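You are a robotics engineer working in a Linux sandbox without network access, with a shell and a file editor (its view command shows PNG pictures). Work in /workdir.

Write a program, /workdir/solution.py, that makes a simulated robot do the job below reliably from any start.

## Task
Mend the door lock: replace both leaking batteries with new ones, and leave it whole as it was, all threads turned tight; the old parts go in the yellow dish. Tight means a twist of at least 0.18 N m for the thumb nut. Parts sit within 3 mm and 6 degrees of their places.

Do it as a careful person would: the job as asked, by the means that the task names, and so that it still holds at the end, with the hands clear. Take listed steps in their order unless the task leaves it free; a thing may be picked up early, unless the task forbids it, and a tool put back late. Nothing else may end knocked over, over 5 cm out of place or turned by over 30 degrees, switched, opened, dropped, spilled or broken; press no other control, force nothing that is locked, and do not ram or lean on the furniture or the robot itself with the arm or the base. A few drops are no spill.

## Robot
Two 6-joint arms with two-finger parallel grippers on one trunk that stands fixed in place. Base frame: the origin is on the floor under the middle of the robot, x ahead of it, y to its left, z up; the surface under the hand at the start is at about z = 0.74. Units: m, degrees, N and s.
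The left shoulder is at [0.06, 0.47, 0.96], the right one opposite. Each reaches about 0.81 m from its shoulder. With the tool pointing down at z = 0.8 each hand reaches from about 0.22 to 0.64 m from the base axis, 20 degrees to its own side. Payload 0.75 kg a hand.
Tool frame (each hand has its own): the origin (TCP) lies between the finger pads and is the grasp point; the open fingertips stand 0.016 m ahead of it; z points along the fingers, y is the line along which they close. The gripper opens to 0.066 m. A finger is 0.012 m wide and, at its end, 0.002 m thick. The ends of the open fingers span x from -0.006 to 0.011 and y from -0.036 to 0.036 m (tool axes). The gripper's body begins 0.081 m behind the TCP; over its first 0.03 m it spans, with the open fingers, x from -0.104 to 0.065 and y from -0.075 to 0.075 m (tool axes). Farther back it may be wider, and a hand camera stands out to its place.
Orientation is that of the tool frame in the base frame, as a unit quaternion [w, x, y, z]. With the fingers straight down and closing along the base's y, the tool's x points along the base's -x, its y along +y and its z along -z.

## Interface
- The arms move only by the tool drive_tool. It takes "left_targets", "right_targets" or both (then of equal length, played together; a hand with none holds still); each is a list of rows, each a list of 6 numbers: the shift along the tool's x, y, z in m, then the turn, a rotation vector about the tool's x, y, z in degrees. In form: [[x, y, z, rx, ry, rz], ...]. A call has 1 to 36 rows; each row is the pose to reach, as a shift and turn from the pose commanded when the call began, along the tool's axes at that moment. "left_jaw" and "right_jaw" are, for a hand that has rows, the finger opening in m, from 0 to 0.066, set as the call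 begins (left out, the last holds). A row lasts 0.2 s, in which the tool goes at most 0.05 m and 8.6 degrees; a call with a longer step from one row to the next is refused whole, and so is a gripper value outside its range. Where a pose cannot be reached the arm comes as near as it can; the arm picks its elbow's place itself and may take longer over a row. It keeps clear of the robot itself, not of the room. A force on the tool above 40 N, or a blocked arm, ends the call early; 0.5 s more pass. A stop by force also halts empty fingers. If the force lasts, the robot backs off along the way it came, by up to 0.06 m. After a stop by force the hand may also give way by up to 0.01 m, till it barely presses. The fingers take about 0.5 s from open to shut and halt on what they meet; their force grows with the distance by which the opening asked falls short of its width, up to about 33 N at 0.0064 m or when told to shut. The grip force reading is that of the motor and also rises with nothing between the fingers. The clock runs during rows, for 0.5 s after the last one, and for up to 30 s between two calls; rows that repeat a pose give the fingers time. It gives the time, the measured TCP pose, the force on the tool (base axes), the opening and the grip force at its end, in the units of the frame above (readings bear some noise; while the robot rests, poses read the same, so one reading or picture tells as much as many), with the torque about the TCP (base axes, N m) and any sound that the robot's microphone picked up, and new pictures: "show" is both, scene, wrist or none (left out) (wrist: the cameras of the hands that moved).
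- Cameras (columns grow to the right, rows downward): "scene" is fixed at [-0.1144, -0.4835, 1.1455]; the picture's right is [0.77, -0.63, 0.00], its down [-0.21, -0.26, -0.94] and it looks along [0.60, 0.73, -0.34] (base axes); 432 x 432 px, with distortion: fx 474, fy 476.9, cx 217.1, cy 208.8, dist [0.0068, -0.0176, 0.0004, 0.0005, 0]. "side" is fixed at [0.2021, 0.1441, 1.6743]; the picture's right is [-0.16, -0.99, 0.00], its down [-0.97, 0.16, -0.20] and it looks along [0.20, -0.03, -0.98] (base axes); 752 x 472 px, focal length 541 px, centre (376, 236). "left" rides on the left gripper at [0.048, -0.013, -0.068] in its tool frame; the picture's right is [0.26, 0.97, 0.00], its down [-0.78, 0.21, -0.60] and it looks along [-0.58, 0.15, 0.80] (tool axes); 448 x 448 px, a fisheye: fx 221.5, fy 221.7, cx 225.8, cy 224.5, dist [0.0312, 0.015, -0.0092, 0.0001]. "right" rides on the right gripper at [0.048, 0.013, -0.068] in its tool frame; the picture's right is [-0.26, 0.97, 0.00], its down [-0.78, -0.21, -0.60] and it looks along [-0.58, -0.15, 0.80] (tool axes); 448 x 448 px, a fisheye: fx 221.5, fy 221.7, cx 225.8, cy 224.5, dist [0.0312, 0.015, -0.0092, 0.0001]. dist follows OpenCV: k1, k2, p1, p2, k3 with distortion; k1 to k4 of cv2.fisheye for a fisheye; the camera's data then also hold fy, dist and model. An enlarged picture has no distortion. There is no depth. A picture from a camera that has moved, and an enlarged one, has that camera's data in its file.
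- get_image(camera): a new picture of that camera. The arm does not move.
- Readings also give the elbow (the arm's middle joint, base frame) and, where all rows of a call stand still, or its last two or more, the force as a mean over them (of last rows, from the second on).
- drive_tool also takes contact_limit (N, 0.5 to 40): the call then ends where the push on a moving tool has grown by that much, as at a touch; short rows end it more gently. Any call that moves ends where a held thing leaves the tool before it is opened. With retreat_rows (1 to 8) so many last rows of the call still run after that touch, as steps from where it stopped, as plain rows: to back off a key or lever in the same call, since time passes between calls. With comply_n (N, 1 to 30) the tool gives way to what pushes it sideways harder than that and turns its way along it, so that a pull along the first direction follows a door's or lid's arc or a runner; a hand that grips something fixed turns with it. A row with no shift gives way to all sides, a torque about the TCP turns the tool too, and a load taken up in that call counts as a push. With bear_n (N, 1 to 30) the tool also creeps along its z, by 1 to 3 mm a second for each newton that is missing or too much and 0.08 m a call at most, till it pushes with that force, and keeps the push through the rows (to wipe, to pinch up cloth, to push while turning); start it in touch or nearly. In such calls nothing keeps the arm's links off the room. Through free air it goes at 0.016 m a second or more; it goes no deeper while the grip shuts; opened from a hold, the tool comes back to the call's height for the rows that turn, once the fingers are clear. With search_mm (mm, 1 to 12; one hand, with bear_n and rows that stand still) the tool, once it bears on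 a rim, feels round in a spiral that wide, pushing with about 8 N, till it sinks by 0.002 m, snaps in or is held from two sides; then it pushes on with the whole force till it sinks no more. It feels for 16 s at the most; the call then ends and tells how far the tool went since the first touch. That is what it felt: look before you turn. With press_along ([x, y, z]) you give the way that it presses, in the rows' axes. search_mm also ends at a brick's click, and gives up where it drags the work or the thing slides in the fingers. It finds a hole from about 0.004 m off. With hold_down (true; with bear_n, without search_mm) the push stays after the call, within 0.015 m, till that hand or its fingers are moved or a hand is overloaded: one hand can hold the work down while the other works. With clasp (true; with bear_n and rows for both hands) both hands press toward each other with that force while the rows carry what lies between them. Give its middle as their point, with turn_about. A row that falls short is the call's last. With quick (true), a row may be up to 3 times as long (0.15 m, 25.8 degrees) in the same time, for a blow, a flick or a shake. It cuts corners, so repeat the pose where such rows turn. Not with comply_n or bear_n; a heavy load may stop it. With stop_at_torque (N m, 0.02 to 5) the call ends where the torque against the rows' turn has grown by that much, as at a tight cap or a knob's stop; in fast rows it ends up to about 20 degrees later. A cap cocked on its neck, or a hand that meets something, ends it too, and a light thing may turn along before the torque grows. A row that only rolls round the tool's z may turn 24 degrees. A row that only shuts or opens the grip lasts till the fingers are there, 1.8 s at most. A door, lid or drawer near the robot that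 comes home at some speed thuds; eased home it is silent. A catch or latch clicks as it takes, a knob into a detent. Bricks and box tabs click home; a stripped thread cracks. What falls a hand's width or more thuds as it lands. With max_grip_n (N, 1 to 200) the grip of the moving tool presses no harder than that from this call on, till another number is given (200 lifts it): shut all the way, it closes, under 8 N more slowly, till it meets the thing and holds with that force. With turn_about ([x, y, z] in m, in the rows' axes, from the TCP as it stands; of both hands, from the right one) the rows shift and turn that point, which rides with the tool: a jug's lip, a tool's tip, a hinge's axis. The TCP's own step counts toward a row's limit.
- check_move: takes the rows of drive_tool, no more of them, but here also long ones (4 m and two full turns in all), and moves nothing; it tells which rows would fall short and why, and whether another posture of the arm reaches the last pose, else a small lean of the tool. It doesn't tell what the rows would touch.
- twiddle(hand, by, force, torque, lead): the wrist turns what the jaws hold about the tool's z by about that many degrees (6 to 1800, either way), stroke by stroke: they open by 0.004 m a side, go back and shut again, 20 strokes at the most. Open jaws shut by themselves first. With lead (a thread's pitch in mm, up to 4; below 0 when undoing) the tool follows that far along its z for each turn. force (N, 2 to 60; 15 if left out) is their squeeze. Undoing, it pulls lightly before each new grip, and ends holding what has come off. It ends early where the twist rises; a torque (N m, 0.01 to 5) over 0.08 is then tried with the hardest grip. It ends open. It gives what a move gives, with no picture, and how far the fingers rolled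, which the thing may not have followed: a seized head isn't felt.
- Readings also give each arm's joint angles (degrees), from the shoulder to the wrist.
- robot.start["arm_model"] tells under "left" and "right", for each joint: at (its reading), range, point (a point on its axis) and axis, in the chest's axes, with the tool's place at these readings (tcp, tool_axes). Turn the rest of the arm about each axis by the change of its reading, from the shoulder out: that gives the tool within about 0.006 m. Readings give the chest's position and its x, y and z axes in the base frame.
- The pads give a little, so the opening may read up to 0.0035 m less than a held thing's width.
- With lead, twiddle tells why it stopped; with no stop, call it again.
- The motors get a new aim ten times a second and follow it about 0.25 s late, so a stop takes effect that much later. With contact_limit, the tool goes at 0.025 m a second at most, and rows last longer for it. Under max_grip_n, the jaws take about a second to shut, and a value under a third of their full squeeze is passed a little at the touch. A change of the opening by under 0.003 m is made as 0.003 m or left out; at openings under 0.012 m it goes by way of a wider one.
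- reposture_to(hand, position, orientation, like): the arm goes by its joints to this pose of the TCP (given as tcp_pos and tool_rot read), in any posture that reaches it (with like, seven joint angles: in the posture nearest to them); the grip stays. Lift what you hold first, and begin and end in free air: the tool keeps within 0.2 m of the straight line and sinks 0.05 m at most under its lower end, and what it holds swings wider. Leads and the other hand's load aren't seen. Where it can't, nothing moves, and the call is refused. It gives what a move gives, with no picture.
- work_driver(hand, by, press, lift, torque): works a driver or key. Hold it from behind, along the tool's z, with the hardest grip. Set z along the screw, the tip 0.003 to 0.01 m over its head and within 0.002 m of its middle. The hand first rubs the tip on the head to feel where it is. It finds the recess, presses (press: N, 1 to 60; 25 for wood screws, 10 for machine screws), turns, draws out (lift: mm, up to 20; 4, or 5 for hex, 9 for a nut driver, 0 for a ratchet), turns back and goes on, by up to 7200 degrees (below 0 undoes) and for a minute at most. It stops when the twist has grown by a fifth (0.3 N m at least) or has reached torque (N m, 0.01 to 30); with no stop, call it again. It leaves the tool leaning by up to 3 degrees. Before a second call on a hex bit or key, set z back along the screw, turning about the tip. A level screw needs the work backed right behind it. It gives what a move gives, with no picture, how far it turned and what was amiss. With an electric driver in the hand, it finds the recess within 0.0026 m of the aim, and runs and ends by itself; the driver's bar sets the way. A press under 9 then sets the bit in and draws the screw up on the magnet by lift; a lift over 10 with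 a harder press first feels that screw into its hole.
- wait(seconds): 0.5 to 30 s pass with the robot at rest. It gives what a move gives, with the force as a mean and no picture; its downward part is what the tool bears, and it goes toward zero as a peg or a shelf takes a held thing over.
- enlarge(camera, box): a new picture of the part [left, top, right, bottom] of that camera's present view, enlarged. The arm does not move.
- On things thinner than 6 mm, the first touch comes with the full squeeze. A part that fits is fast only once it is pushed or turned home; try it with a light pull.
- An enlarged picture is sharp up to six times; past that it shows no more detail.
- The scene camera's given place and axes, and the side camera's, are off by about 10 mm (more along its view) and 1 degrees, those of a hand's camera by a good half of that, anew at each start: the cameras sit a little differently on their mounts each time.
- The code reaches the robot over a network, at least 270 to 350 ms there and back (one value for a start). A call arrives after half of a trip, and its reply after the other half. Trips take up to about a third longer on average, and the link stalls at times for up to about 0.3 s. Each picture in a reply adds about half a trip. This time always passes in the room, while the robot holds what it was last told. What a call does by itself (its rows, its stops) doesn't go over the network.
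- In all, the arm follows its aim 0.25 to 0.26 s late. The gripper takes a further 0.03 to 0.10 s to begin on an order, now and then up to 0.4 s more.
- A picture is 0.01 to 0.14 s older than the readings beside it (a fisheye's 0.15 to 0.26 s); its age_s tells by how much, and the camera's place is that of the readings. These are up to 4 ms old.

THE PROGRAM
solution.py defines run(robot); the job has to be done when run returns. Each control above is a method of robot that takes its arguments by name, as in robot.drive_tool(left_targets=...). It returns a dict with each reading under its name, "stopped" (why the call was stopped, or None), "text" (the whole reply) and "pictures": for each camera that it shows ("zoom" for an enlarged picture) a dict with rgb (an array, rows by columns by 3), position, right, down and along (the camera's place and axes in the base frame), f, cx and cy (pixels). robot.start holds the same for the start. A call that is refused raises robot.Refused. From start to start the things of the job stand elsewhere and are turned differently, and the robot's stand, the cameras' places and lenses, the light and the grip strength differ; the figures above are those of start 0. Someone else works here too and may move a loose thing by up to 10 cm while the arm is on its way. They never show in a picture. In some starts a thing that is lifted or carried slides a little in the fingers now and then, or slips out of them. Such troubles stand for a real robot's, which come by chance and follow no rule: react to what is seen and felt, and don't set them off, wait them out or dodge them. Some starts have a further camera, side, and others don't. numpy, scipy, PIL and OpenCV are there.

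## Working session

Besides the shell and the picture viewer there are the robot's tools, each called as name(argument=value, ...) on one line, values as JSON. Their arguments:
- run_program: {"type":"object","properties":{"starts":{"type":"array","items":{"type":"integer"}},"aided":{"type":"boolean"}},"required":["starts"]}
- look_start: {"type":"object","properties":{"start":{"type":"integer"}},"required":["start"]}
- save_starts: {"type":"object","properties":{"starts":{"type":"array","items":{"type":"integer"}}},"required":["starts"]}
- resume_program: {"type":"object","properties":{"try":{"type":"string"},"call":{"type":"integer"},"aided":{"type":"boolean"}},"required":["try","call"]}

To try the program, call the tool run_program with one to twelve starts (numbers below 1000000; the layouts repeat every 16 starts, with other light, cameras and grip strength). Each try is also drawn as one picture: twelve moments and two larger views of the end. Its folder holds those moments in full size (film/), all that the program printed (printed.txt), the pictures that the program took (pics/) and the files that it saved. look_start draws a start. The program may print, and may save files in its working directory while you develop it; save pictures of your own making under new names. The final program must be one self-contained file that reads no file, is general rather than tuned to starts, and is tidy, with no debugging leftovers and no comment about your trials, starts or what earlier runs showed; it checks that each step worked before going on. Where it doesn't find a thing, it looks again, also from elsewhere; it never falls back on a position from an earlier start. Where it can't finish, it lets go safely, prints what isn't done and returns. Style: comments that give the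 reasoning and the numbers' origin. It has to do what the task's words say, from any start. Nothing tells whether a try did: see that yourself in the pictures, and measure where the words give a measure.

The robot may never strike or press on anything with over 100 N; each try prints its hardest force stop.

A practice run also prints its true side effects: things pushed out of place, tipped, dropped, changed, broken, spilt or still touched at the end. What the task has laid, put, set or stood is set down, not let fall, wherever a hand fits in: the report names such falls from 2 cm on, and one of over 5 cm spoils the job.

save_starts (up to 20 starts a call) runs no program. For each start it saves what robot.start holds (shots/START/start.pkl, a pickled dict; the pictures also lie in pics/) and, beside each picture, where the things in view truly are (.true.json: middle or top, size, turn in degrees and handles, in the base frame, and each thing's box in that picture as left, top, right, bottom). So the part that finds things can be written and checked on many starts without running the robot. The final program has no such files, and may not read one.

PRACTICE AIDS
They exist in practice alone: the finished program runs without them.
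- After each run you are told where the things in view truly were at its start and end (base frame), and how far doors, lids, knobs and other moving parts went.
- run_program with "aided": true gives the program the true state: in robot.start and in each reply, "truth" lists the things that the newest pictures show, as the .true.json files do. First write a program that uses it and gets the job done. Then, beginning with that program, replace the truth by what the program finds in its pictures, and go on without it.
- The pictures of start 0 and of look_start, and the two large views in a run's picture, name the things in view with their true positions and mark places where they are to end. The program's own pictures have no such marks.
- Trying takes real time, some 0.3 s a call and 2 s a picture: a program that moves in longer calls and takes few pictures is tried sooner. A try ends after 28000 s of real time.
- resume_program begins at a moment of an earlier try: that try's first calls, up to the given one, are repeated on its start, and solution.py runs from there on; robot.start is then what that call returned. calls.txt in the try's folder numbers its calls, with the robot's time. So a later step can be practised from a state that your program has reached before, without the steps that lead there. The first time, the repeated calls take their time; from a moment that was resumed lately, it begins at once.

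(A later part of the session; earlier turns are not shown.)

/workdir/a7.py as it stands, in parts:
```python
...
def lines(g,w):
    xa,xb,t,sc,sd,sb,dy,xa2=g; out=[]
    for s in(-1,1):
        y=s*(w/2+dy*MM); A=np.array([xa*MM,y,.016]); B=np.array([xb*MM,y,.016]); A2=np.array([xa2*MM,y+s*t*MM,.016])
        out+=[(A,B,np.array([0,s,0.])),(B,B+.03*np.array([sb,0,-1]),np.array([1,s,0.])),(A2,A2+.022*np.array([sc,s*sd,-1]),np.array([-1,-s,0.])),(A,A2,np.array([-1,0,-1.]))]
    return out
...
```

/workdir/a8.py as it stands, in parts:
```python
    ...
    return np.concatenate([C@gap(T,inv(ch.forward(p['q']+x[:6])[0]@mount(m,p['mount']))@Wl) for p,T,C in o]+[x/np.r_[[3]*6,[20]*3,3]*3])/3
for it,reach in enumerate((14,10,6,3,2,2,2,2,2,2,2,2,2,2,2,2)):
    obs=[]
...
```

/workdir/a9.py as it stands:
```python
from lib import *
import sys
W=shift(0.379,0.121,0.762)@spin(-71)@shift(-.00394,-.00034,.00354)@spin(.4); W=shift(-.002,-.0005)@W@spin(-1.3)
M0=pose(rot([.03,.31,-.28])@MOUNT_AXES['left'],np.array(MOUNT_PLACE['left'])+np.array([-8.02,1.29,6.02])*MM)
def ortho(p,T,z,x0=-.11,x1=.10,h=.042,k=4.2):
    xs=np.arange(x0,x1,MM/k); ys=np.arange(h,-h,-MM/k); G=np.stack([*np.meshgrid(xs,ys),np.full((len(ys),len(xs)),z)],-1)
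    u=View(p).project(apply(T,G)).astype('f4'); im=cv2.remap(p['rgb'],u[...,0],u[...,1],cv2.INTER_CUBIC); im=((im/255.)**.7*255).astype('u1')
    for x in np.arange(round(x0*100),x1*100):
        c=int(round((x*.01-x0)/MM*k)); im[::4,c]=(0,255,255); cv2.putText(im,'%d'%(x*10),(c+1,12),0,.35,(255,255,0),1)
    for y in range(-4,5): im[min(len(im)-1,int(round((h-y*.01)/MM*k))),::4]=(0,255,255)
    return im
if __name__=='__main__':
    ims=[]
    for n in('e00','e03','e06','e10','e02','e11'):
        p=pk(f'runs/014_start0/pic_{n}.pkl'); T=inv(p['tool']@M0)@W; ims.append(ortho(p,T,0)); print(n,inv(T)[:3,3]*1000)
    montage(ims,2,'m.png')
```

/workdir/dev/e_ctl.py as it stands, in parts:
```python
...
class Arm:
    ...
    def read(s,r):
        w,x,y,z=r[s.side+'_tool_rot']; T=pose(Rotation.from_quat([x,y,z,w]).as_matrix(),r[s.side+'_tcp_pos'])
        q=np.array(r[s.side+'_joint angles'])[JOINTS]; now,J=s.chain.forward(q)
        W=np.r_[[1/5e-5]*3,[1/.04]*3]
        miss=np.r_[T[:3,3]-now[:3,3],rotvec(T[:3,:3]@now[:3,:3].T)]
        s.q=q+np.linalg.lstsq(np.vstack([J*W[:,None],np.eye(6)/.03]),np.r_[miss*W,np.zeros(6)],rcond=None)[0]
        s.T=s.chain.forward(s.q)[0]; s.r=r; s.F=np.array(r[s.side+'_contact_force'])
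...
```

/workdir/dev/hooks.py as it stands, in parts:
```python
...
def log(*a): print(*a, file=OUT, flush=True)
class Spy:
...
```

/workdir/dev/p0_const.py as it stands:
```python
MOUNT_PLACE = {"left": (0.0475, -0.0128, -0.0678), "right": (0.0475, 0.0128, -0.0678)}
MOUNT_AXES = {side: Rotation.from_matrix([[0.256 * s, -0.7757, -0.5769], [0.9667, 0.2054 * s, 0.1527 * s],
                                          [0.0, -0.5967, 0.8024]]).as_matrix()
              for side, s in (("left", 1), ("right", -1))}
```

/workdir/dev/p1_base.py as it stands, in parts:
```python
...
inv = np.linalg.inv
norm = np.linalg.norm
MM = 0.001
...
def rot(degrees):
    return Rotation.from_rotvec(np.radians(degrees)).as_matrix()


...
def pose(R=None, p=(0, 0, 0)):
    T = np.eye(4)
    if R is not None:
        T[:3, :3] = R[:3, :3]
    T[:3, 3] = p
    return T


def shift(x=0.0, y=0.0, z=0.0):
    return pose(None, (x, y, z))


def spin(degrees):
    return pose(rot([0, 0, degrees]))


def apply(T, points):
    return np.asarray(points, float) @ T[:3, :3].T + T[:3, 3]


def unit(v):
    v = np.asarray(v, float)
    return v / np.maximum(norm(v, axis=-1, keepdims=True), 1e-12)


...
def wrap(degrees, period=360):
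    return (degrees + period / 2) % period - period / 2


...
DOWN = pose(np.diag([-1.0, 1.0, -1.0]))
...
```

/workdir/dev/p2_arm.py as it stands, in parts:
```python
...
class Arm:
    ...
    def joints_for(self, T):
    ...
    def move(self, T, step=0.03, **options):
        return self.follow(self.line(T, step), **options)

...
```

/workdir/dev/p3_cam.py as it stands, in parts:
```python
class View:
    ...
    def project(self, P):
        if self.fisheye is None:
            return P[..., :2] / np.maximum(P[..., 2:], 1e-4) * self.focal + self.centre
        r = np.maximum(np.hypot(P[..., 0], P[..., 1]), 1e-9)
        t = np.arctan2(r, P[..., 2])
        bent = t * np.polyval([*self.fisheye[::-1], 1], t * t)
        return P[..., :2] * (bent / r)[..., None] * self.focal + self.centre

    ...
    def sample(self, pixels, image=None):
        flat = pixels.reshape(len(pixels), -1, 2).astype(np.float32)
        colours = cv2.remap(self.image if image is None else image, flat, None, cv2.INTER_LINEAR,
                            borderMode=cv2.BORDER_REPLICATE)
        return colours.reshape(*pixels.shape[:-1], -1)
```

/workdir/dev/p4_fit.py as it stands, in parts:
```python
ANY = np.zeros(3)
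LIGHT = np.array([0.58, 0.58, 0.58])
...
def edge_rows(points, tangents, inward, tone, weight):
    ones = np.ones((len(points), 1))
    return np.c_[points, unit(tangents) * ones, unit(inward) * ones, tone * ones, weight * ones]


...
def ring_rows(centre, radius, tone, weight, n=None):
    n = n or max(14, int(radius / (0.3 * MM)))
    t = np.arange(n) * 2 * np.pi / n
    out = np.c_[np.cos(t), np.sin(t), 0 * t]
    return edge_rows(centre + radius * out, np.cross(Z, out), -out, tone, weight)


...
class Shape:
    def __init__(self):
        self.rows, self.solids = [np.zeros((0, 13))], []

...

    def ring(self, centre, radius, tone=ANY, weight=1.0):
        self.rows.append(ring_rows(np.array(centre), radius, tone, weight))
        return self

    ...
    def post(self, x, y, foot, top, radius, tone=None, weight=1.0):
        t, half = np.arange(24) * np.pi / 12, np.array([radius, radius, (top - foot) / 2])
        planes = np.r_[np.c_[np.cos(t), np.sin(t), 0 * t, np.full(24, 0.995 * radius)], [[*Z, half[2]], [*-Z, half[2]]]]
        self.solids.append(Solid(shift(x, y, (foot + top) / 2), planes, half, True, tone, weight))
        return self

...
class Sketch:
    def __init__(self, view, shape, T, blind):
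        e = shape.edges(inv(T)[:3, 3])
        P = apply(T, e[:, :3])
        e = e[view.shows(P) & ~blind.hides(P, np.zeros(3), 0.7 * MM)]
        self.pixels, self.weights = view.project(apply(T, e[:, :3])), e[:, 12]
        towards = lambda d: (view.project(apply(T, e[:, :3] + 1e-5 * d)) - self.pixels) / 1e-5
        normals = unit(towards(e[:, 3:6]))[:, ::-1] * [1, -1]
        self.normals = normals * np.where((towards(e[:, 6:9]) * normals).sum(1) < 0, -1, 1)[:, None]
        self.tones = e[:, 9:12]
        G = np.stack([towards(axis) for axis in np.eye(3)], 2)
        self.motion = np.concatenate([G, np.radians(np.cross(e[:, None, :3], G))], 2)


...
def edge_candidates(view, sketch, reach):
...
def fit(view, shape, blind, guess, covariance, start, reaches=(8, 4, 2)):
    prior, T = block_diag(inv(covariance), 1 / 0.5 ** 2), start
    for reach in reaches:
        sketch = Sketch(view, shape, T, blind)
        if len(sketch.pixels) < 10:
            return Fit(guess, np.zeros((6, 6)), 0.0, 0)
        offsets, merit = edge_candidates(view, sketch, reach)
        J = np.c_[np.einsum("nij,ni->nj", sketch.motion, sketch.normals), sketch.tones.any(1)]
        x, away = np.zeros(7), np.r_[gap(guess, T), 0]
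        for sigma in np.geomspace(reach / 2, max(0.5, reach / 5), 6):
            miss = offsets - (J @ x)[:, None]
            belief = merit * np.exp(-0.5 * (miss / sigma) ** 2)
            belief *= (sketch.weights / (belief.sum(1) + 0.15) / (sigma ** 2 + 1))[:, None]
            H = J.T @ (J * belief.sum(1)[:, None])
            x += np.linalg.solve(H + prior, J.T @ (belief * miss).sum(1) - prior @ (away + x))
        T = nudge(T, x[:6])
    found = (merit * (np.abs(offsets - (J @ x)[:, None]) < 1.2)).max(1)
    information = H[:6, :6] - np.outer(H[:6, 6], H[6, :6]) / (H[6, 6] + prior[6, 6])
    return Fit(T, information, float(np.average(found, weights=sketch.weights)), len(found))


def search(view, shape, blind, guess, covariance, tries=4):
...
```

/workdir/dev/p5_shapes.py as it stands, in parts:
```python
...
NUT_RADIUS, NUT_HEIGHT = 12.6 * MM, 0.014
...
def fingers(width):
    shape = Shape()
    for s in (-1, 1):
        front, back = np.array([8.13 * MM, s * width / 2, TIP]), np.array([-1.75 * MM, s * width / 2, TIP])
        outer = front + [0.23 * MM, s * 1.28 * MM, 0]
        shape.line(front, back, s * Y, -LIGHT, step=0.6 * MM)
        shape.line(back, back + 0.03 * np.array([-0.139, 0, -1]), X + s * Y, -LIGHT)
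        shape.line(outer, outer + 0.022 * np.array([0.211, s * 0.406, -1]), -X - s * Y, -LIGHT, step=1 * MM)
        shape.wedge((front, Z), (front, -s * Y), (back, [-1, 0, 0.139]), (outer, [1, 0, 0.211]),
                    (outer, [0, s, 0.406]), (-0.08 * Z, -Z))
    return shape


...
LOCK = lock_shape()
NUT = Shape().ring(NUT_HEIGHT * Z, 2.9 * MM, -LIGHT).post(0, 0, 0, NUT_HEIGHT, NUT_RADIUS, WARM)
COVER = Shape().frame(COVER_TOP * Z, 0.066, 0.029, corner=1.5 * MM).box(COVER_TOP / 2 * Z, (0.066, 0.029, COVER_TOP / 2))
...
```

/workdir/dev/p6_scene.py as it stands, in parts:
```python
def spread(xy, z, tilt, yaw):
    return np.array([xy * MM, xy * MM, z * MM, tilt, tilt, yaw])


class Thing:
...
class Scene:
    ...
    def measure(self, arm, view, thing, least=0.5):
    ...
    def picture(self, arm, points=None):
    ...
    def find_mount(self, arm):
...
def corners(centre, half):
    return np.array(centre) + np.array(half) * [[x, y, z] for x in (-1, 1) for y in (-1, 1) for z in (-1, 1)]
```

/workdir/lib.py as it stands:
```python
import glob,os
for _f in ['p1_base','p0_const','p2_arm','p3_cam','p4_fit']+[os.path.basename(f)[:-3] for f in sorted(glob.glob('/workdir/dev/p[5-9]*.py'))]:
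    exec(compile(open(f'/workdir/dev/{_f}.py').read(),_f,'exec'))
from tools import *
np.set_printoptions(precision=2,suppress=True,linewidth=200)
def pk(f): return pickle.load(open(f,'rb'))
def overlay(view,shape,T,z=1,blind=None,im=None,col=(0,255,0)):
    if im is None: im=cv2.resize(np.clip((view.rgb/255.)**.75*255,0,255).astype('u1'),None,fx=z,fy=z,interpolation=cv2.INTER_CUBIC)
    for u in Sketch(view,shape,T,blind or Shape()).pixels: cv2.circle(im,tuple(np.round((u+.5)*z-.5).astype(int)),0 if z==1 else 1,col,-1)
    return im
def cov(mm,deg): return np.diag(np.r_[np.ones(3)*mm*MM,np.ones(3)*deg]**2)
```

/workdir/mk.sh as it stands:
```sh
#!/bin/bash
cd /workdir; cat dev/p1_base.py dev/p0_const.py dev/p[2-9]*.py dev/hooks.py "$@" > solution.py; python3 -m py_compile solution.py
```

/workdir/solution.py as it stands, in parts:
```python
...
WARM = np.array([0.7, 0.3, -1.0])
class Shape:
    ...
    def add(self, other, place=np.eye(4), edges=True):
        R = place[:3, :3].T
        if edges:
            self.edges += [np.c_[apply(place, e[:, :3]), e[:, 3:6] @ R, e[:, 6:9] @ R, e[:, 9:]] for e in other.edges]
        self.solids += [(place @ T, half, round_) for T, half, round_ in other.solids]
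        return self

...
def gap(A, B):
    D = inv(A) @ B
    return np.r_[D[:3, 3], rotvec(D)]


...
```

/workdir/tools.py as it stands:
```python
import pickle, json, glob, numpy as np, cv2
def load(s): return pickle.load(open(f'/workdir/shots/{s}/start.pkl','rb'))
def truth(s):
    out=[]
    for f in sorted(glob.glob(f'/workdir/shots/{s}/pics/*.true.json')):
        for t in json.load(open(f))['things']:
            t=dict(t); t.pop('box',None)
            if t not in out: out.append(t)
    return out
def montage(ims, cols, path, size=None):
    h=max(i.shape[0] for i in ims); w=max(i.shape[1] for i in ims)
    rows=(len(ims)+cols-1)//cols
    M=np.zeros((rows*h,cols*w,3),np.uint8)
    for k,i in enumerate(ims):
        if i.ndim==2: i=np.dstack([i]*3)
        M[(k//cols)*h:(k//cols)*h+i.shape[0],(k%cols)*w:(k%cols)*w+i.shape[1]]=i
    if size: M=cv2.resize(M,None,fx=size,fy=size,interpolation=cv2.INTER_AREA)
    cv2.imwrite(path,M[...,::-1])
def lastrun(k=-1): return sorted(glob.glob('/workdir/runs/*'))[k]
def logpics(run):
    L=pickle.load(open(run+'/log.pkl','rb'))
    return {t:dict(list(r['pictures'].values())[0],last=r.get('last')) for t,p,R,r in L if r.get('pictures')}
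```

View /workdir/m.png

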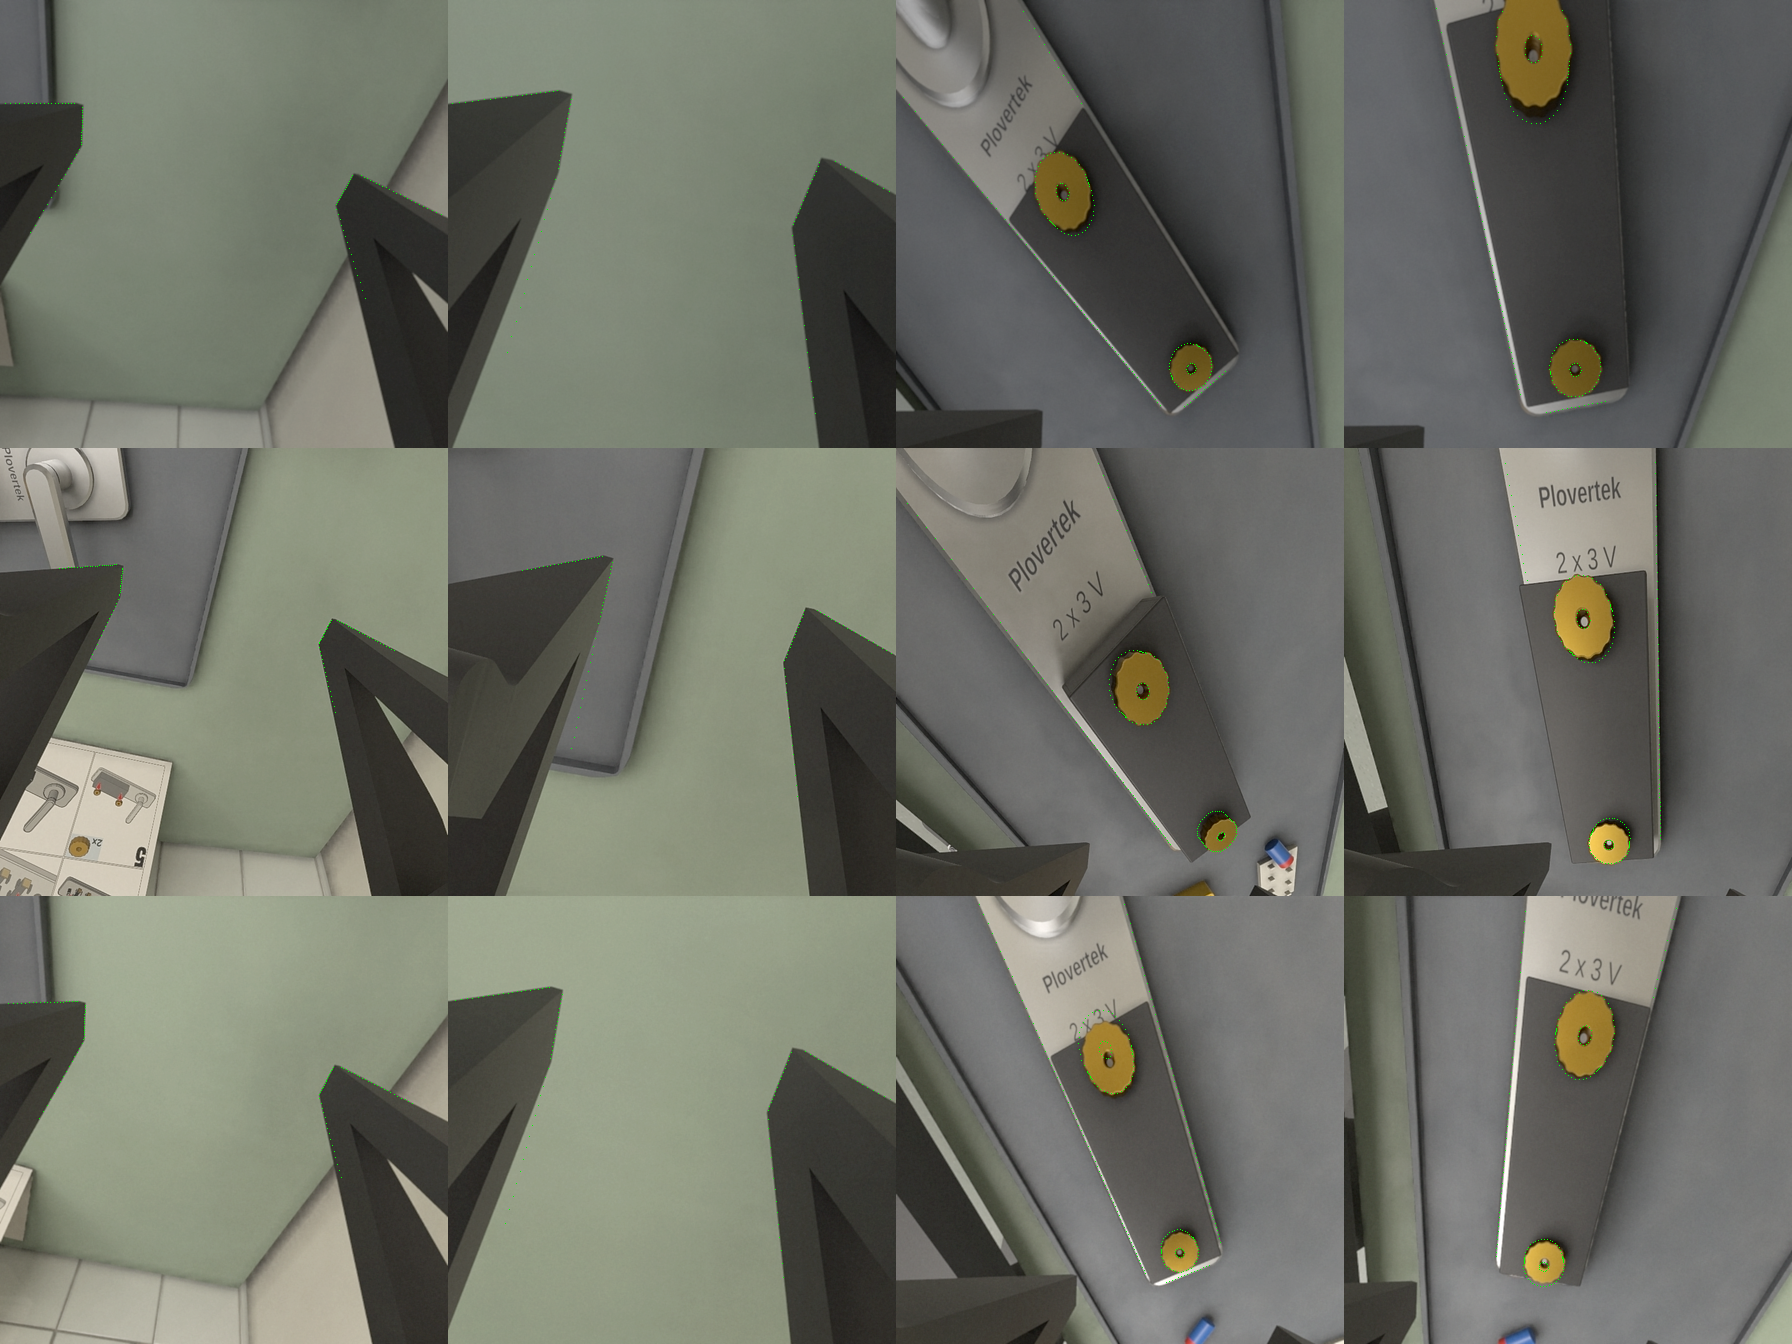

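```bash
cd /workdir && sed -i 's/B+.03\*np.array/B+.016*np.array/' a7.py && python3 a8.py | sed 's/np.float64//g' | tail -28 | head -2 && cat > a13.py <<'EOF'
from a9 import *
ims=[]
S=Shape().ring(NUT_HEIGHT*Z,.0126,WARM).post(0,0,0,.014,.0126)
for f,T in (('runs/010_start0/pic_n2.pkl',inv(M0)@shift(z=.018)@DOWN),('runs/010_start0/pic_n1.pkl',inv(M0)@shift(z=.018)@DOWN)):
    p=pk(f); v=View(p); r=search(v,S,Shape().add(fingers(.0245),inv(M0)),T,cov(1.5,.5)); print(r.share,gap(T,r.place)*[1e3,1e3,1e3,1,1,1])
    ims+=[p['rgb'],ortho(p,r.place,.014,-.016,.016,.016,14)]
    t=np.arange(0,360,2); rr=np.arange(11,14,.02); P=np.stack([np.outer(np.cos(np.radians(t)),rr)*MM,np.outer(np.sin(np.radians(t)),rr)*MM,np.full((len(t),len(rr)),.014)],-1)
    g=-gaussian_filter1d(v.sample(v.project(apply(r.place,P)))@WARM,4,axis=1,order=1); R=rr[g.argmax(1)]
    print(R[:60]); F=np.fft.rfft(R)/len(R); print(F[0].real,np.abs(F[[12,13,14,15,16,28,42]])*2)
montage(ims,4,'m.png')
EOF
python3 a13.py
```

```text
0.43260123101865766 [-0.07 -0.19  2.5  -0.04 -0.08 -0.  ]
[12.76 12.64 12.46 12.42 12.42 12.48 12.6  12.82 13.08 13.12 13.16 13.16 13.02 12.82 12.64 12.56 12.52 12.52 12.62 12.8  12.98 13.1  13.14 13.12 13.08 12.88 12.7  12.54 12.5  12.44 12.46 12.56 12.72
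 12.96 13.   12.98 12.94 12.82 12.62 12.44 12.32 12.28 12.3  12.3  12.42 12.6  12.8  12.8  12.8  12.76 12.6  12.34 12.2  12.16 12.12 12.1  12.16 12.24 12.48 12.66]
12.599111111111077 [0.02 0.03 0.34 0.01 0.04 0.01 0.03]
0.6115072064009722 [-1.46 -0.17  1.99  0.06 -0.18  0.  ]
[12.62 12.5  12.28 12.2  12.16 12.16 12.24 12.34 12.56 12.72 12.76 12.78 12.8  12.66 12.48 12.3  12.24 12.22 12.24 12.34 12.54 12.72 12.84 12.86 12.9  12.88 12.74 12.6  12.46 12.36 12.36 12.34 12.48
 12.6  12.8  12.86 12.88 12.88 12.7  12.48 12.3  12.24 12.26 12.22 12.32 12.52 12.66 12.7  12.66 12.68 12.58 12.4  12.2  12.02 12.02 12.02 12.06 12.18 12.38 12.48]
12.403333333333302 [0.02 0.05 0.32 0.03 0.01 0.01 0.02]Traceback (most recent call last):
  File "/workdir/a8.py", line 21, in <module>
    off,mer=edge_candidates(v,u,nn,np.tile(-LIGHT,(n,1)),reach); ok=(mer[:,0]>.4)&(u>5).all(1)&(u<442).all(1)
            ~~~~~~~~~~~~~~~^^^^^^^^^^^^^^^^^^^^^^^^^^^^^^^^^^^^
TypeError: edge_candidates() takes 3 positional arguments but 5 were given
```

View /workdir/m.png

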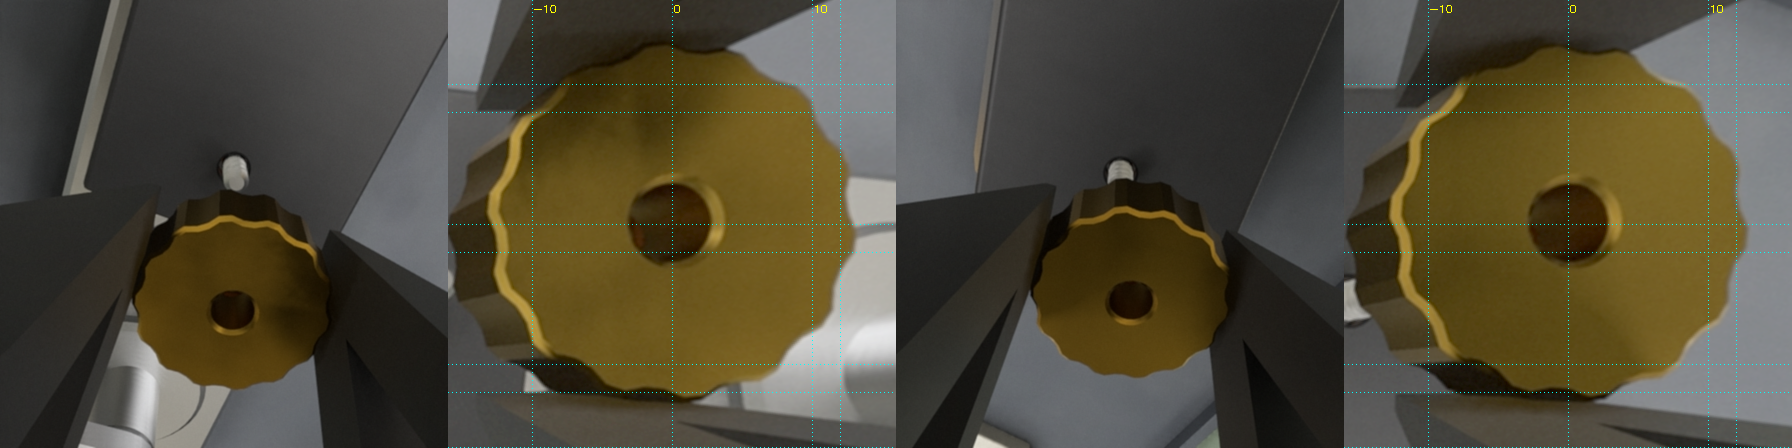

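```bash
cd /workdir && sed -i 's/edge_candidates(v,u,nn,np.tile(-LIGHT,(n,1)),reach)/edge_candidates(v,namedtuple("s","pixels normals tones")(u,nn,np.tile(-LIGHT,(n,1))),reach)/; s/(14,10,6,3,2,2,2,2,2,2,2,2,2,2,2,2)/(14,10,6,3,2,2,2,2)/' a8.py && python3 a8.py | sed 's/np.float64//g' | tail -28 | sed -n '1,4p;21,28p'
python3 - <<'EOF'
s=open('dev/p4_fit.py').read()
s=s.replace("np.zeros((0, 13))","np.zeros((0, 14))").replace("tone * ones, weight * ones]","tone * ones, weight * ones, 0 * ones]")
s=s.replace('''    def ring(self, centre, radius, tone=ANY, weight=1.0):
        self.rows.append(ring_rows(np.array(centre), radius, tone, weight))
''','''    def ring(self, centre, radius, tone=ANY, weight=1.0, slack=0.0):
        self.rows.append(ring_rows(np.array(centre), radius, tone, weight))
        self.rows[-1][:, 13] = slack
''')
s=s.replace("        self.motion = np","        self.slack = e[:, 13] * norm(towards(e[:, 6:9]), axis=1)\n        self.motion = np")
s=s.replace('''            miss = offsets - (J @ x)[:, None]
            belief = merit * np.exp(-0.5 * (miss / sigma) ** 2)
            belief *= (sketch.weights / (belief.sum(1) + 0.15) / (sigma ** 2 + 1))[:, None]''','''            miss, variance = offsets - (J @ x)[:, None], sigma ** 2 + sketch.slack ** 2
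            belief = merit * np.exp(-0.5 * miss ** 2 / variance[:, None])
            belief *= (sketch.weights / (belief.sum(1) + 0.15) / (variance + 1))[:, None]''')
s=s.replace("< 1.2)).max(1)","< 1.2 + sketch.slack[:, None])).max(1)")
s=s.replace("offsets, merit = edge_candidates(view, sketch, reach)","offsets, merit = edge_candidates(view, sketch, reach + int(sketch.slack.max()))")
open('dev/p4_fit.py','w').write(s)
s=open('dev/p5_shapes.py').read()
s=s.replace("NUT = Shape().ring(NUT_HEIGHT * Z, 2.9 * MM, -LIGHT).post(0, 0, 0, NUT_HEIGHT, NUT_RADIUS, WARM)","NUT = Shape().post(0, 0, 0, NUT_HEIGHT - 0.7 * MM, NUT_RADIUS)\nNUT.ring((NUT_HEIGHT - 0.6 * MM) * Z, NUT_RADIUS, WARM, 1.5, 0.35 * MM).ring((NUT_HEIGHT - 0.4 * MM) * Z, 3 * MM, -WARM, 1, 0.25 * MM)")
s=s.replace("back + 0.03 * np.array([-0.139, 0, -1]), X + s * Y, -LIGHT)","back + 0.016 * np.array([-0.139, 0, -1]), X + s * Y, -LIGHT, step=1 * MM)")
open('dev/p5_shapes.py','w').write(s)
EOF
```

```text
7 [8.112, -1.788, 1.264, 0.212, 0.407, -0.137, 0.02, 8.318] [(0.44), (0.17), (0.32), (0.32), (0.36), (0.22), (0.38), (0.3), (0.38), (0.41), (0.33), (0.3)]
[0.11 0.1  0.11 0.   0.01 0.01 0.01 0.09]
[[ -8.1    1.3    6.06   0.02   0.34  -0.25]
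 [  9.67  -1.42  -8.25  -0.21   0.16   0.21]
0 [(-0.49), (0.09)]
1 [(0.56), (-0.17)]
2 [(0.08), (-0.09)]
3 [(-0.01), (-0.07)]
4 [(0.27), (-0.24)]
5 [(-0.22), (0.06)]
6 [(0.01), (-0.12)]
7 [(-0.07), (0.04)]
```

```bash
cd /workdir && python3 -c "
from lib import *
class Rb: start=load(0)
A=Arm(Rb,'left')
for z in(.765,.85,1.0):
 for lean in(0,10,20,30):
  o=[]
  for r in np.arange(.45,.8,.01):
    q=A.joints_for(shift(.06+r,.47,z)@pose(rot([0,-lean,0]))@DOWN)
    if q is not None: o.append((r,q))
  print(z,lean,[(round(r,2),int(q[2])) for r,q in o[::-1][:12:2]],o[-1][1])
" | sed 's/np.float64//g'
cat > dev/e7.py <<'EOF'
def flat(x,y,z,yaw=0): return shift(x,y,z)@spin(yaw)@DOWN
def leaning(arm,T,deg):
    out=unit((T[:3,3]-arm.chain.points[1])*[1,1,0]); return pose(rot(deg*np.cross(out,Z))@T[:3,:3],T[:3,3])
def reach(arm,T,least=0):
    for d in range(least,36,5):
        G=leaning(arm,T,d); q=arm.joints_for(G)
        if q is not None and q[2]>30: return G,d
    return None,99
def run(robot):
    robot=Spy(robot); sc=Scene(robot); L,R=sc.left,sc.right; keep=[]
    def pic(arm,tag,pts=None):
        v=sc.picture(arm,pts); keep.append((tag,robot.n,arm.side,arm.q.copy(),arm.width,robot.truth)); return v
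    T={t['name']:t for t in robot.start['truth'] if 'centre' in t}
    log(sc.find_mount(L),sc.find_mount(R))
    R.move(flat(.3,-.38,1.0),jaw=.066)
    lock=Thing('lock',LOCK); c=T['battery cover']; sc.put(lock,shift(*c['centre'][:2],.762)@spin(c['yaw']),spread(8,1.5,.1,3))
    sc.put(Thing('c',COVER),np.eye(4),spread(1,.1,.1,1),lock)
    for x in(-.05,.05): sc.put(Thing('n',NUT),shift(x,0,.034),spread(.1,.1,.1,.1),lock)
    for tag,G in(('A',flat(.38,.28,1.0)),('B',flat(.36,.06,1.0)),('C',leaning(L,flat(.50,.14,1.0),15))):
        L.move(G,jaw=.066); sc.measure(L,pic(L,tag),lock,.4)
    for yaw in(60,-60,0):
        L.move(lock.place@shift(z=.11)@spin(yaw)@DOWN); sc.measure(L,pic(L,'lock',apply(lock.place,corners((0,0,.03),(.085,.045,0)))),lock,.4)
    cells=[]
    for t in robot.start['truth']+[t for k in keep for t in k[5]]:
        if t['name']=='fresh battery' and not any(norm(np.array(t['centre'])-c['centre'])<.03 for c in cells): cells.append(t)
    def closeups(arm):
        for t in cells:
            c=np.array(t['centre']); yaw=wrap(t['yaw']+90,180); G,d=reach(arm,flat(*c[:2],.85,yaw),15 if c[0]>.48 else 0)
            if d>25: continue
            G=shift(*c)@pose(G)@shift(z=-.085); 
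            if arm.joints_for(G) is None: continue
            arm.move(shift(z=.05)@G); arm.move(G); pic(arm,'cell',corners(c,(.05,.05,0))); arm.move(shift(z=.05)@G)
    closeups(L); L.move(flat(.3,.45,1.0))
    for tag,G in(('D',flat(.36,-.14,1.0)),('E',leaning(R,flat(.50,-.08,1.0),15))):
        R.move(G); sc.measure(R,pic(R,tag),lock,.4)
    d=T['yellow dish']; c=np.array(d['centre']); R.move(reach(R,flat(c[0]+.03,c[1],.89))[0]); pic(R,'dish',corners(c,(.08,.08,0)))
    closeups(R)
    pickle.dump((keep,robot.start,{a.side:(a.offsets,a.mount) for a in(L,R)},lock.place),open('keep.pkl','wb'))
    log(L.offsets,R.offsets)
EOF
./mk.sh dev/e7.py
```

```text
0.765 0 [((0.59), 37), ((0.57), 50), ((0.55), 60), ((0.53), 69), ((0.51), 76), ((0.49), 83)] [ 0.01 65.29 37.54  0.   77.22 -0.04]
0.765 10 [((0.62), 41), ((0.6), 53), ((0.58), 62), ((0.56), 71), ((0.54), 78), ((0.52), 84)] [ 0.01 63.78 41.19 -0.   65.08 -0.04]
0.765 20 [((0.65), 43), ((0.63), 55), ((0.61), 64), ((0.59), 72), ((0.57), 79), ((0.55), 85)] [ 0.01 63.42 43.71 -0.   52.92 -0.04]
0.765 30 [((0.68), 44), ((0.66), 55), ((0.64), 64), ((0.62), 72), ((0.6), 79), ((0.58), 86)] [ 0.01 64.48 44.5  -0.01 41.07 -0.03]
0.85 0 [((0.59), 31), ((0.57), 46), ((0.55), 57), ((0.53), 66), ((0.51), 73), ((0.49), 80)] [ 0.01 60.27 31.15  0.   88.63 -0.04]
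0.85 10 [((0.63), 24), ((0.61), 43), ((0.59), 55), ((0.57), 64), ((0.55), 72), ((0.53), 79)] [ 0.01 63.71 24.92 -0.   81.42 -0.04]
0.85 20 [((0.66), 31), ((0.64), 46), ((0.62), 57), ((0.6), 66), ((0.58), 73), ((0.56), 80)] [ 0.01 61.42 31.17 -0.   67.46 -0.04]
0.85 30 [((0.69), 34), ((0.67), 48), ((0.65), 59), ((0.63), 67), ((0.61), 75), ((0.59), 81)] [ 0.01 61.17 34.48 -0.01 54.4  -0.04]
1.0 0 [((0.55), 27), ((0.53), 43), ((0.51), 54), ((0.49), 62), ((0.47), 70), ((0.45), 76)] [  0.01  47.27  27.29   0.   105.48  -0.04]
1.0 10 [((0.59), 21), ((0.57), 41), ((0.55), 52), ((0.53), 61), ((0.51), 68), ((0.49), 75)] [ 0.01 50.79 21.13 -0.   98.13 -0.04]
1.0 20 [((0.62), 31), ((0.6), 45), ((0.58), 56), ((0.56), 64), ((0.54), 71), ((0.52), 78)] [ 0.01 46.51 31.1  -0.   82.44 -0.04]
1.0 30 [((0.66), 28), ((0.64), 44), ((0.62), 55), ((0.6), 63), ((0.58), 71), ((0.56), 77)] [ 0.01 49.54 28.23 -0.01 72.28 -0.04]
```

run_program(starts=[32,33,34,35,36,37,38,39], aided=true)

```text
start 32: the program ran to its end; ended at 66 s after 36 calls; force stops 0; side effects: none; picture: runs/015_start32/film.png
truly, at the start (base frame, m): door lock middle [0.392, 0.184, 0.778], turned -71.0 degrees; battery cover middle [0.379, 0.121, 0.779], turned -71.0 degrees; fresh battery middle [0.541, -0.064, 0.748], turned -31.0 degrees; fresh battery middle [0.456, -0.158, 0.755], turned 121.0 degrees; thumb nut middle [0.363, 0.169, 0.803], turned -71.0 degrees; thumb nut middle [0.395, 0.074, 0.803], turned -71.0 degrees; yellow dish top [0.279, -0.101, 0.75], turned -90.0 degrees; yellow dish middle [0.279, -0.101, 0.758], turned -90.0 degrees; cell rest middle [0.414, -0.097, 0.753], turned -90.0 degrees; repair tray middle [0.34, 0.093, 0.747], turned -90.0 degrees; recycling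 tub middle [0.468, -0.31, 0.75], turned -90.0 degrees; leaflet middle [0.7, 0.099, 0.873], turned -90.0 degrees
truly, at the end (base frame, m): door lock middle [0.392, 0.184, 0.778], turned -71.0 degrees; battery cover middle [0.379, 0.121, 0.779], turned -71.0 degrees; fresh battery middle [0.541, -0.064, 0.748], turned -31.0 degrees; fresh battery middle [0.456, -0.158, 0.755], turned 121.0 degrees; thumb nut middle [0.363, 0.169, 0.803], turned -71.0 degrees; thumb nut middle [0.395, 0.074, 0.803], turned -71.0 degrees; yellow dish top [0.279, -0.101, 0.75], turned -90.0 degrees; cell rest middle [0.414, -0.097, 0.753], turned -90.0 degrees; recycling tub middle [0.468, -0.31, 0.75], turned -90.0 degrees; yellow dish middle [0.279, -0.101, 0.758], turned -90.0 degrees; repair tray middle [0.34, 0.093, 0.747], turned -90.0 degrees; leaflet middle [0.7, 0.099, 0.873], turned -90.0 degrees

start 33: the program ran to its end; ended at 79 s after 40 calls; force stops 0; side effects: none; picture: runs/015_start33/film.png
truly, at the start (base frame, m): door lock middle [0.41, 0.141, 0.778], turned -73.0 degrees; battery cover middle [0.394, 0.078, 0.779], turned -73.0 degrees; fresh battery middle [0.363, -0.037, 0.755], turned 86.0 degrees; fresh battery middle [0.505, -0.063, 0.755], turned -178.0 degrees; thumb nut middle [0.38, 0.126, 0.803], turned -73.0 degrees; thumb nut middle [0.408, 0.031, 0.803], turned -73.0 degrees; yellow dish top [0.315, -0.117, 0.75], turned -97.0 degrees; yellow dish middle [0.315, -0.117, 0.758], turned -97.0 degrees; repair tray middle [0.397, 0.07, 0.747], turned -97.0 degrees; cell rest middle [0.45, -0.127, 0.753], turned -97.0 degrees; recycling tub middle [0.468, -0.31, 0.75], turned -90.0 degrees; leaflet middle [0.698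, 0.082, 0.873], turned -91.0 degrees
truly, at the end (base frame, m): door lock middle [0.41, 0.141, 0.778], turned -73.0 degrees; battery cover middle [0.394, 0.078, 0.779], turned -73.0 degrees; fresh battery middle [0.363, -0.037, 0.755], turned 86.0 degrees; fresh battery middle [0.505, -0.063, 0.755], turned -178.0 degrees; thumb nut middle [0.38, 0.126, 0.803], turned -73.0 degrees; thumb nut middle [0.408, 0.031, 0.803], turned -73.0 degrees; yellow dish top [0.315, -0.117, 0.75], turned -97.0 degrees; cell rest middle [0.45, -0.127, 0.753], turned -97.0 degrees; yellow dish middle [0.315, -0.117, 0.758], turned -97.0 degrees; repair tray middle [0.397, 0.07, 0.747], turned -97.0 degrees; leaflet middle [0.698, 0.082, 0.873], turned -91.0 degrees; recycling tub middle [0.468, -0.31, 0.75], turned -90.0 degrees

start 34: the program ran to its end; ended at 84 s after 40 calls; force stops 0; side effects: none; picture: runs/015_start34/film.png
truly, at the start (base frame, m): door lock middle [0.405, 0.137, 0.778], turned -92.0 degrees; battery cover middle [0.37, 0.084, 0.779], turned -92.0 degrees; fresh battery middle [0.588, -0.191, 0.748], turned 178.0 degrees; fresh battery middle [0.411, -0.082, 0.754], turned 97.0 degrees; thumb nut middle [0.372, 0.134, 0.803], turned -92.0 degrees; thumb nut middle [0.368, 0.034, 0.803], turned -92.0 degrees; yellow dish top [0.36, -0.188, 0.75], turned -88.0 degrees; yellow dish middle [0.36, -0.188, 0.758], turned -88.0 degrees; repair tray middle [0.415, 0.008, 0.747], turned -88.0 degrees; cell rest middle [0.495, -0.18, 0.753], turned -88.0 degrees; recycling tub middle [0.468, -0.41, 0.75], turned -90.0 degrees; leaflet middle [0.728, 0.037, 0.873], turned -87.0 degrees
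truly, at the end (base frame, m): door lock middle [0.405, 0.137, 0.778], turned -92.0 degrees; battery cover middle [0.37, 0.084, 0.779], turned -92.0 degrees; fresh battery middle [0.588, -0.191, 0.748], turned 178.0 degrees; fresh battery middle [0.411, -0.081, 0.755], turned 97.0 degrees; thumb nut middle [0.372, 0.134, 0.803], turned -92.0 degrees; thumb nut middle [0.368, 0.034, 0.803], turned -92.0 degrees; yellow dish top [0.36, -0.188, 0.75], turned -88.0 degrees; repair tray middle [0.415, 0.008, 0.747], turned -88.0 degrees; yellow dish middle [0.36, -0.188, 0.758], turned -88.0 degrees; cell rest middle [0.495, -0.18, 0.753], turned -88.0 degrees; leaflet middle [0.728, 0.037, 0.873], turned -87.0 degrees; recycling tub middle [0.468, -0.41, 0.75], turned -90.0 degrees

start 35: the program ran to its end; ended at 75 s after 36 calls; force stops 0; side effects: none; picture: runs/015_start35/film.png
truly, at the start (base frame, m): door lock middle [0.387, 0.139, 0.778], turned -110.0 degrees; battery cover middle [0.338, 0.099, 0.779], turned -110.0 degrees; fresh battery middle [0.322, -0.162, 0.754], turned 148.0 degrees; fresh battery middle [0.432, -0.221, 0.758], turned -171.0 degrees; thumb nut middle [0.355, 0.146, 0.803], turned -110.0 degrees; thumb nut middle [0.321, 0.052, 0.803], turned -110.0 degrees; yellow dish top [0.25, -0.123, 0.75], turned -97.0 degrees; cell rest middle [0.385, -0.134, 0.753], turned -97.0 degrees; yellow dish middle [0.25, -0.123, 0.758], turned -97.0 degrees; repair tray middle [0.333, 0.064, 0.747], turned -97.0 degrees; recycling tub middle [0.418, -0.36, 0.75], turned -90.0 degrees; leaflet middle [0.688, 0.091, 0.873], turned -81.0 degrees
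truly, at the end (base frame, m): door lock middle [0.387, 0.139, 0.778], turned -110.0 degrees; battery cover middle [0.338, 0.099, 0.779], turned -110.0 degrees; fresh battery middle [0.322, -0.162, 0.754], turned 148.0 degrees; fresh battery middle [0.432, -0.221, 0.758], turned -171.0 degrees; thumb nut middle [0.355, 0.146, 0.803], turned -110.0 degrees; thumb nut middle [0.321, 0.052, 0.803], turned -110.0 degrees; yellow dish top [0.25, -0.123, 0.75], turned -97.0 degrees; cell rest middle [0.385, -0.134, 0.753], turned -97.0 degrees; recycling tub middle [0.418, -0.36, 0.75], turned -90.0 degrees; yellow dish middle [0.25, -0.123, 0.758], turned -97.0 degrees; repair tray middle [0.333, 0.064, 0.747], turned -97.0 degrees; leaflet middle [0.688, 0.091, 0.873], turned -81.0 degrees

start 36: the program ran to its end; ended at 79 s after 40 calls; force stops 0; side effects: none; picture: runs/015_start36/film.png
truly, at the start (base frame, m): door lock middle [0.413, 0.28, 0.778], turned -114.0 degrees; battery cover middle [0.36, 0.243, 0.779], turned -114.0 degrees; fresh battery middle [0.519, 0.022, 0.758], turned 100.0 degrees; fresh battery middle [0.528, -0.041, 0.754], turned -179.0 degrees; thumb nut middle [0.381, 0.289, 0.803], turned -114.0 degrees; thumb nut middle [0.34, 0.197, 0.803], turned -114.0 degrees; yellow dish top [0.358, 0.041, 0.75], turned -89.0 degrees; yellow dish middle [0.358, 0.041, 0.758], turned -89.0 degrees; cell rest middle [0.467, -0.025, 0.753], turned -89.0 degrees; repair tray middle [0.387, 0.163, 0.747], turned -89.0 degrees; recycling tub middle [0.418, -0.21, 0.75], turned -90.0 degrees; leaflet middle [0.677, 0.122, 0.873], turned -87.0 degrees
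truly, at the end (base frame, m): door lock middle [0.413, 0.28, 0.778], turned -114.0 degrees; battery cover middle [0.36, 0.243, 0.779], turned -114.0 degrees; fresh battery middle [0.519, 0.022, 0.758], turned 100.0 degrees; fresh battery middle [0.528, -0.041, 0.754], turned -179.0 degrees; thumb nut middle [0.381, 0.289, 0.803], turned -114.0 degrees; thumb nut middle [0.34, 0.197, 0.803], turned -114.0 degrees; yellow dish top [0.358, 0.041, 0.75], turned -89.0 degrees; cell rest middle [0.467, -0.025, 0.753], turned -89.0 degrees; recycling tub middle [0.418, -0.21, 0.75], turned -90.0 degrees; yellow dish middle [0.358, 0.041, 0.758], turned -89.0 degrees; leaflet middle [0.677, 0.122, 0.873], turned -87.0 degrees; repair tray middle [0.387, 0.163, 0.747], turned -89.0 degrees

start 37: the program ran to its end; ended at 90 s after 44 calls; force stops 0; side effects: none; picture: runs/015_start37/film.png
truly, at the start (base frame, m): door lock middle [0.334, 0.186, 0.778], turned -85.0 degrees; battery cover middle [0.306, 0.129, 0.779], turned -85.0 degrees; fresh battery middle [0.308, -0.013, 0.755], turned 129.0 degrees; fresh battery middle [0.42, -0.093, 0.754], turned -177.0 degrees; thumb nut middle [0.302, 0.179, 0.803], turned -85.0 degrees; thumb nut middle [0.31, 0.079, 0.803], turned -85.0 degrees; yellow dish top [0.32, -0.128, 0.75], turned -85.0 degrees; yellow dish middle [0.32, -0.128, 0.758], turned -85.0 degrees; cell rest middle [0.454, -0.112, 0.753], turned -85.0 degrees; repair tray middle [0.364, 0.071, 0.747], turned -85.0 degrees; recycling tub middle [0.468, -0.31, 0.75], turned -90.0 degrees
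truly, at the end (base frame, m): door lock middle [0.334, 0.186, 0.778], turned -85.0 degrees; battery cover middle [0.306, 0.129, 0.779], turned -85.0 degrees; fresh battery middle [0.308, -0.013, 0.755], turned 129.0 degrees; fresh battery middle [0.42, -0.093, 0.754], turned -177.0 degrees; thumb nut middle [0.302, 0.179, 0.803], turned -85.0 degrees; thumb nut middle [0.31, 0.079, 0.803], turned -85.0 degrees; yellow dish top [0.32, -0.128, 0.75], turned -85.0 degrees; cell rest middle [0.454, -0.112, 0.753], turned -85.0 degrees; yellow dish middle [0.32, -0.128, 0.758], turned -85.0 degrees; repair tray middle [0.364, 0.071, 0.747], turned -85.0 degrees; recycling tub middle [0.468, -0.31, 0.75], turned -90.0 degrees; leaflet middle [0.742, 0.131, 0.873], turned -95.0 degrees

start 38: the program ran to its end; ended at 68 s after 36 calls; force stops 0; side effects: none; picture: runs/015_start38/film.png
truly, at the start (base frame, m): door lock middle [0.324, 0.269, 0.778], turned -84.0 degrees; battery cover middle [0.298, 0.211, 0.779], turned -84.0 degrees; fresh battery middle [0.492, 0.065, 0.748], turned -107.0 degrees; fresh battery middle [0.407, 0.207, 0.755], turned 13.0 degrees; thumb nut middle [0.292, 0.261, 0.803], turned -84.0 degrees; thumb nut middle [0.303, 0.161, 0.803], turned -84.0 degrees; yellow dish top [0.25, -0.024, 0.75], turned -89.0 degrees; yellow dish middle [0.25, -0.024, 0.758], turned -89.0 degrees; cell rest middle [0.385, -0.017, 0.753], turned -89.0 degrees; repair tray middle [0.307, 0.172, 0.747], turned -89.0 degrees; recycling tub middle [0.418, -0.21, 0.75], turned -90.0 degrees; leaflet middle [0.659, 0.243, 0.873], turned -96.0 degrees
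truly, at the end (base frame, m): door lock middle [0.324, 0.269, 0.778], turned -84.0 degrees; battery cover middle [0.298, 0.211, 0.779], turned -84.0 degrees; fresh battery middle [0.492, 0.065, 0.748], turned -107.0 degrees; fresh battery middle [0.407, 0.207, 0.755], turned 13.0 degrees; thumb nut middle [0.292, 0.261, 0.803], turned -84.0 degrees; thumb nut middle [0.303, 0.161, 0.803], turned -84.0 degrees; yellow dish top [0.25, -0.024, 0.75], turned -89.0 degrees; yellow dish middle [0.25, -0.024, 0.758], turned -89.0 degrees; cell rest middle [0.385, -0.017, 0.753], turned -89.0 degrees; repair tray middle [0.307, 0.172, 0.747], turned -89.0 degrees; recycling tub middle [0.418, -0.21, 0.75], turned -90.0 degrees; leaflet middle [0.659, 0.243, 0.873], turned -96.0 degrees

start 39: the program ran to its end; ended at 69 s after 36 calls; force stops 0; side effects: none; picture: runs/015_start39/film.png
truly, at the start (base frame, m): door lock middle [0.388, 0.123, 0.778], turned -97.0 degrees; battery cover middle [0.349, 0.073, 0.779], turned -97.0 degrees; fresh battery middle [0.539, 0.024, 0.748], turned -144.0 degrees; fresh battery middle [0.543, -0.104, 0.748], turned -73.0 degrees; thumb nut middle [0.355, 0.122, 0.803], turned -97.0 degrees; thumb nut middle [0.343, 0.023, 0.803], turned -97.0 degrees; yellow dish top [0.308, -0.12, 0.75], turned -90.0 degrees; yellow dish middle [0.308, -0.12, 0.758], turned -90.0 degrees; repair tray middle [0.368, 0.075, 0.747], turned -90.0 degrees; cell rest middle [0.443, -0.115, 0.753], turned -90.0 degrees; recycling tub middle [0.468, -0.31, 0.75], turned -90.0 degrees
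truly, at the end (base frame, m): door lock middle [0.388, 0.123, 0.778], turned -97.0 degrees; battery cover middle [0.349, 0.073, 0.779], turned -97.0 degrees; fresh battery middle [0.539, 0.024, 0.748], turned -144.0 degrees; fresh battery middle [0.543, -0.104, 0.748], turned -73.0 degrees; thumb nut middle [0.355, 0.122, 0.803], turned -97.0 degrees; thumb nut middle [0.343, 0.023, 0.803], turned -97.0 degrees; yellow dish top [0.308, -0.12, 0.75], turned -90.0 degrees; cell rest middle [0.443, -0.115, 0.753], turned -90.0 degrees; leaflet middle [0.727, -0.011, 0.873], turned -95.0 degrees; recycling tub middle [0.468, -0.31, 0.75], turned -90.0 degrees; yellow dish middle [0.308, -0.12, 0.758], turned -90.0 degrees; repair tray middle [0.368, 0.075, 0.747], turned -90.0 degrees
```

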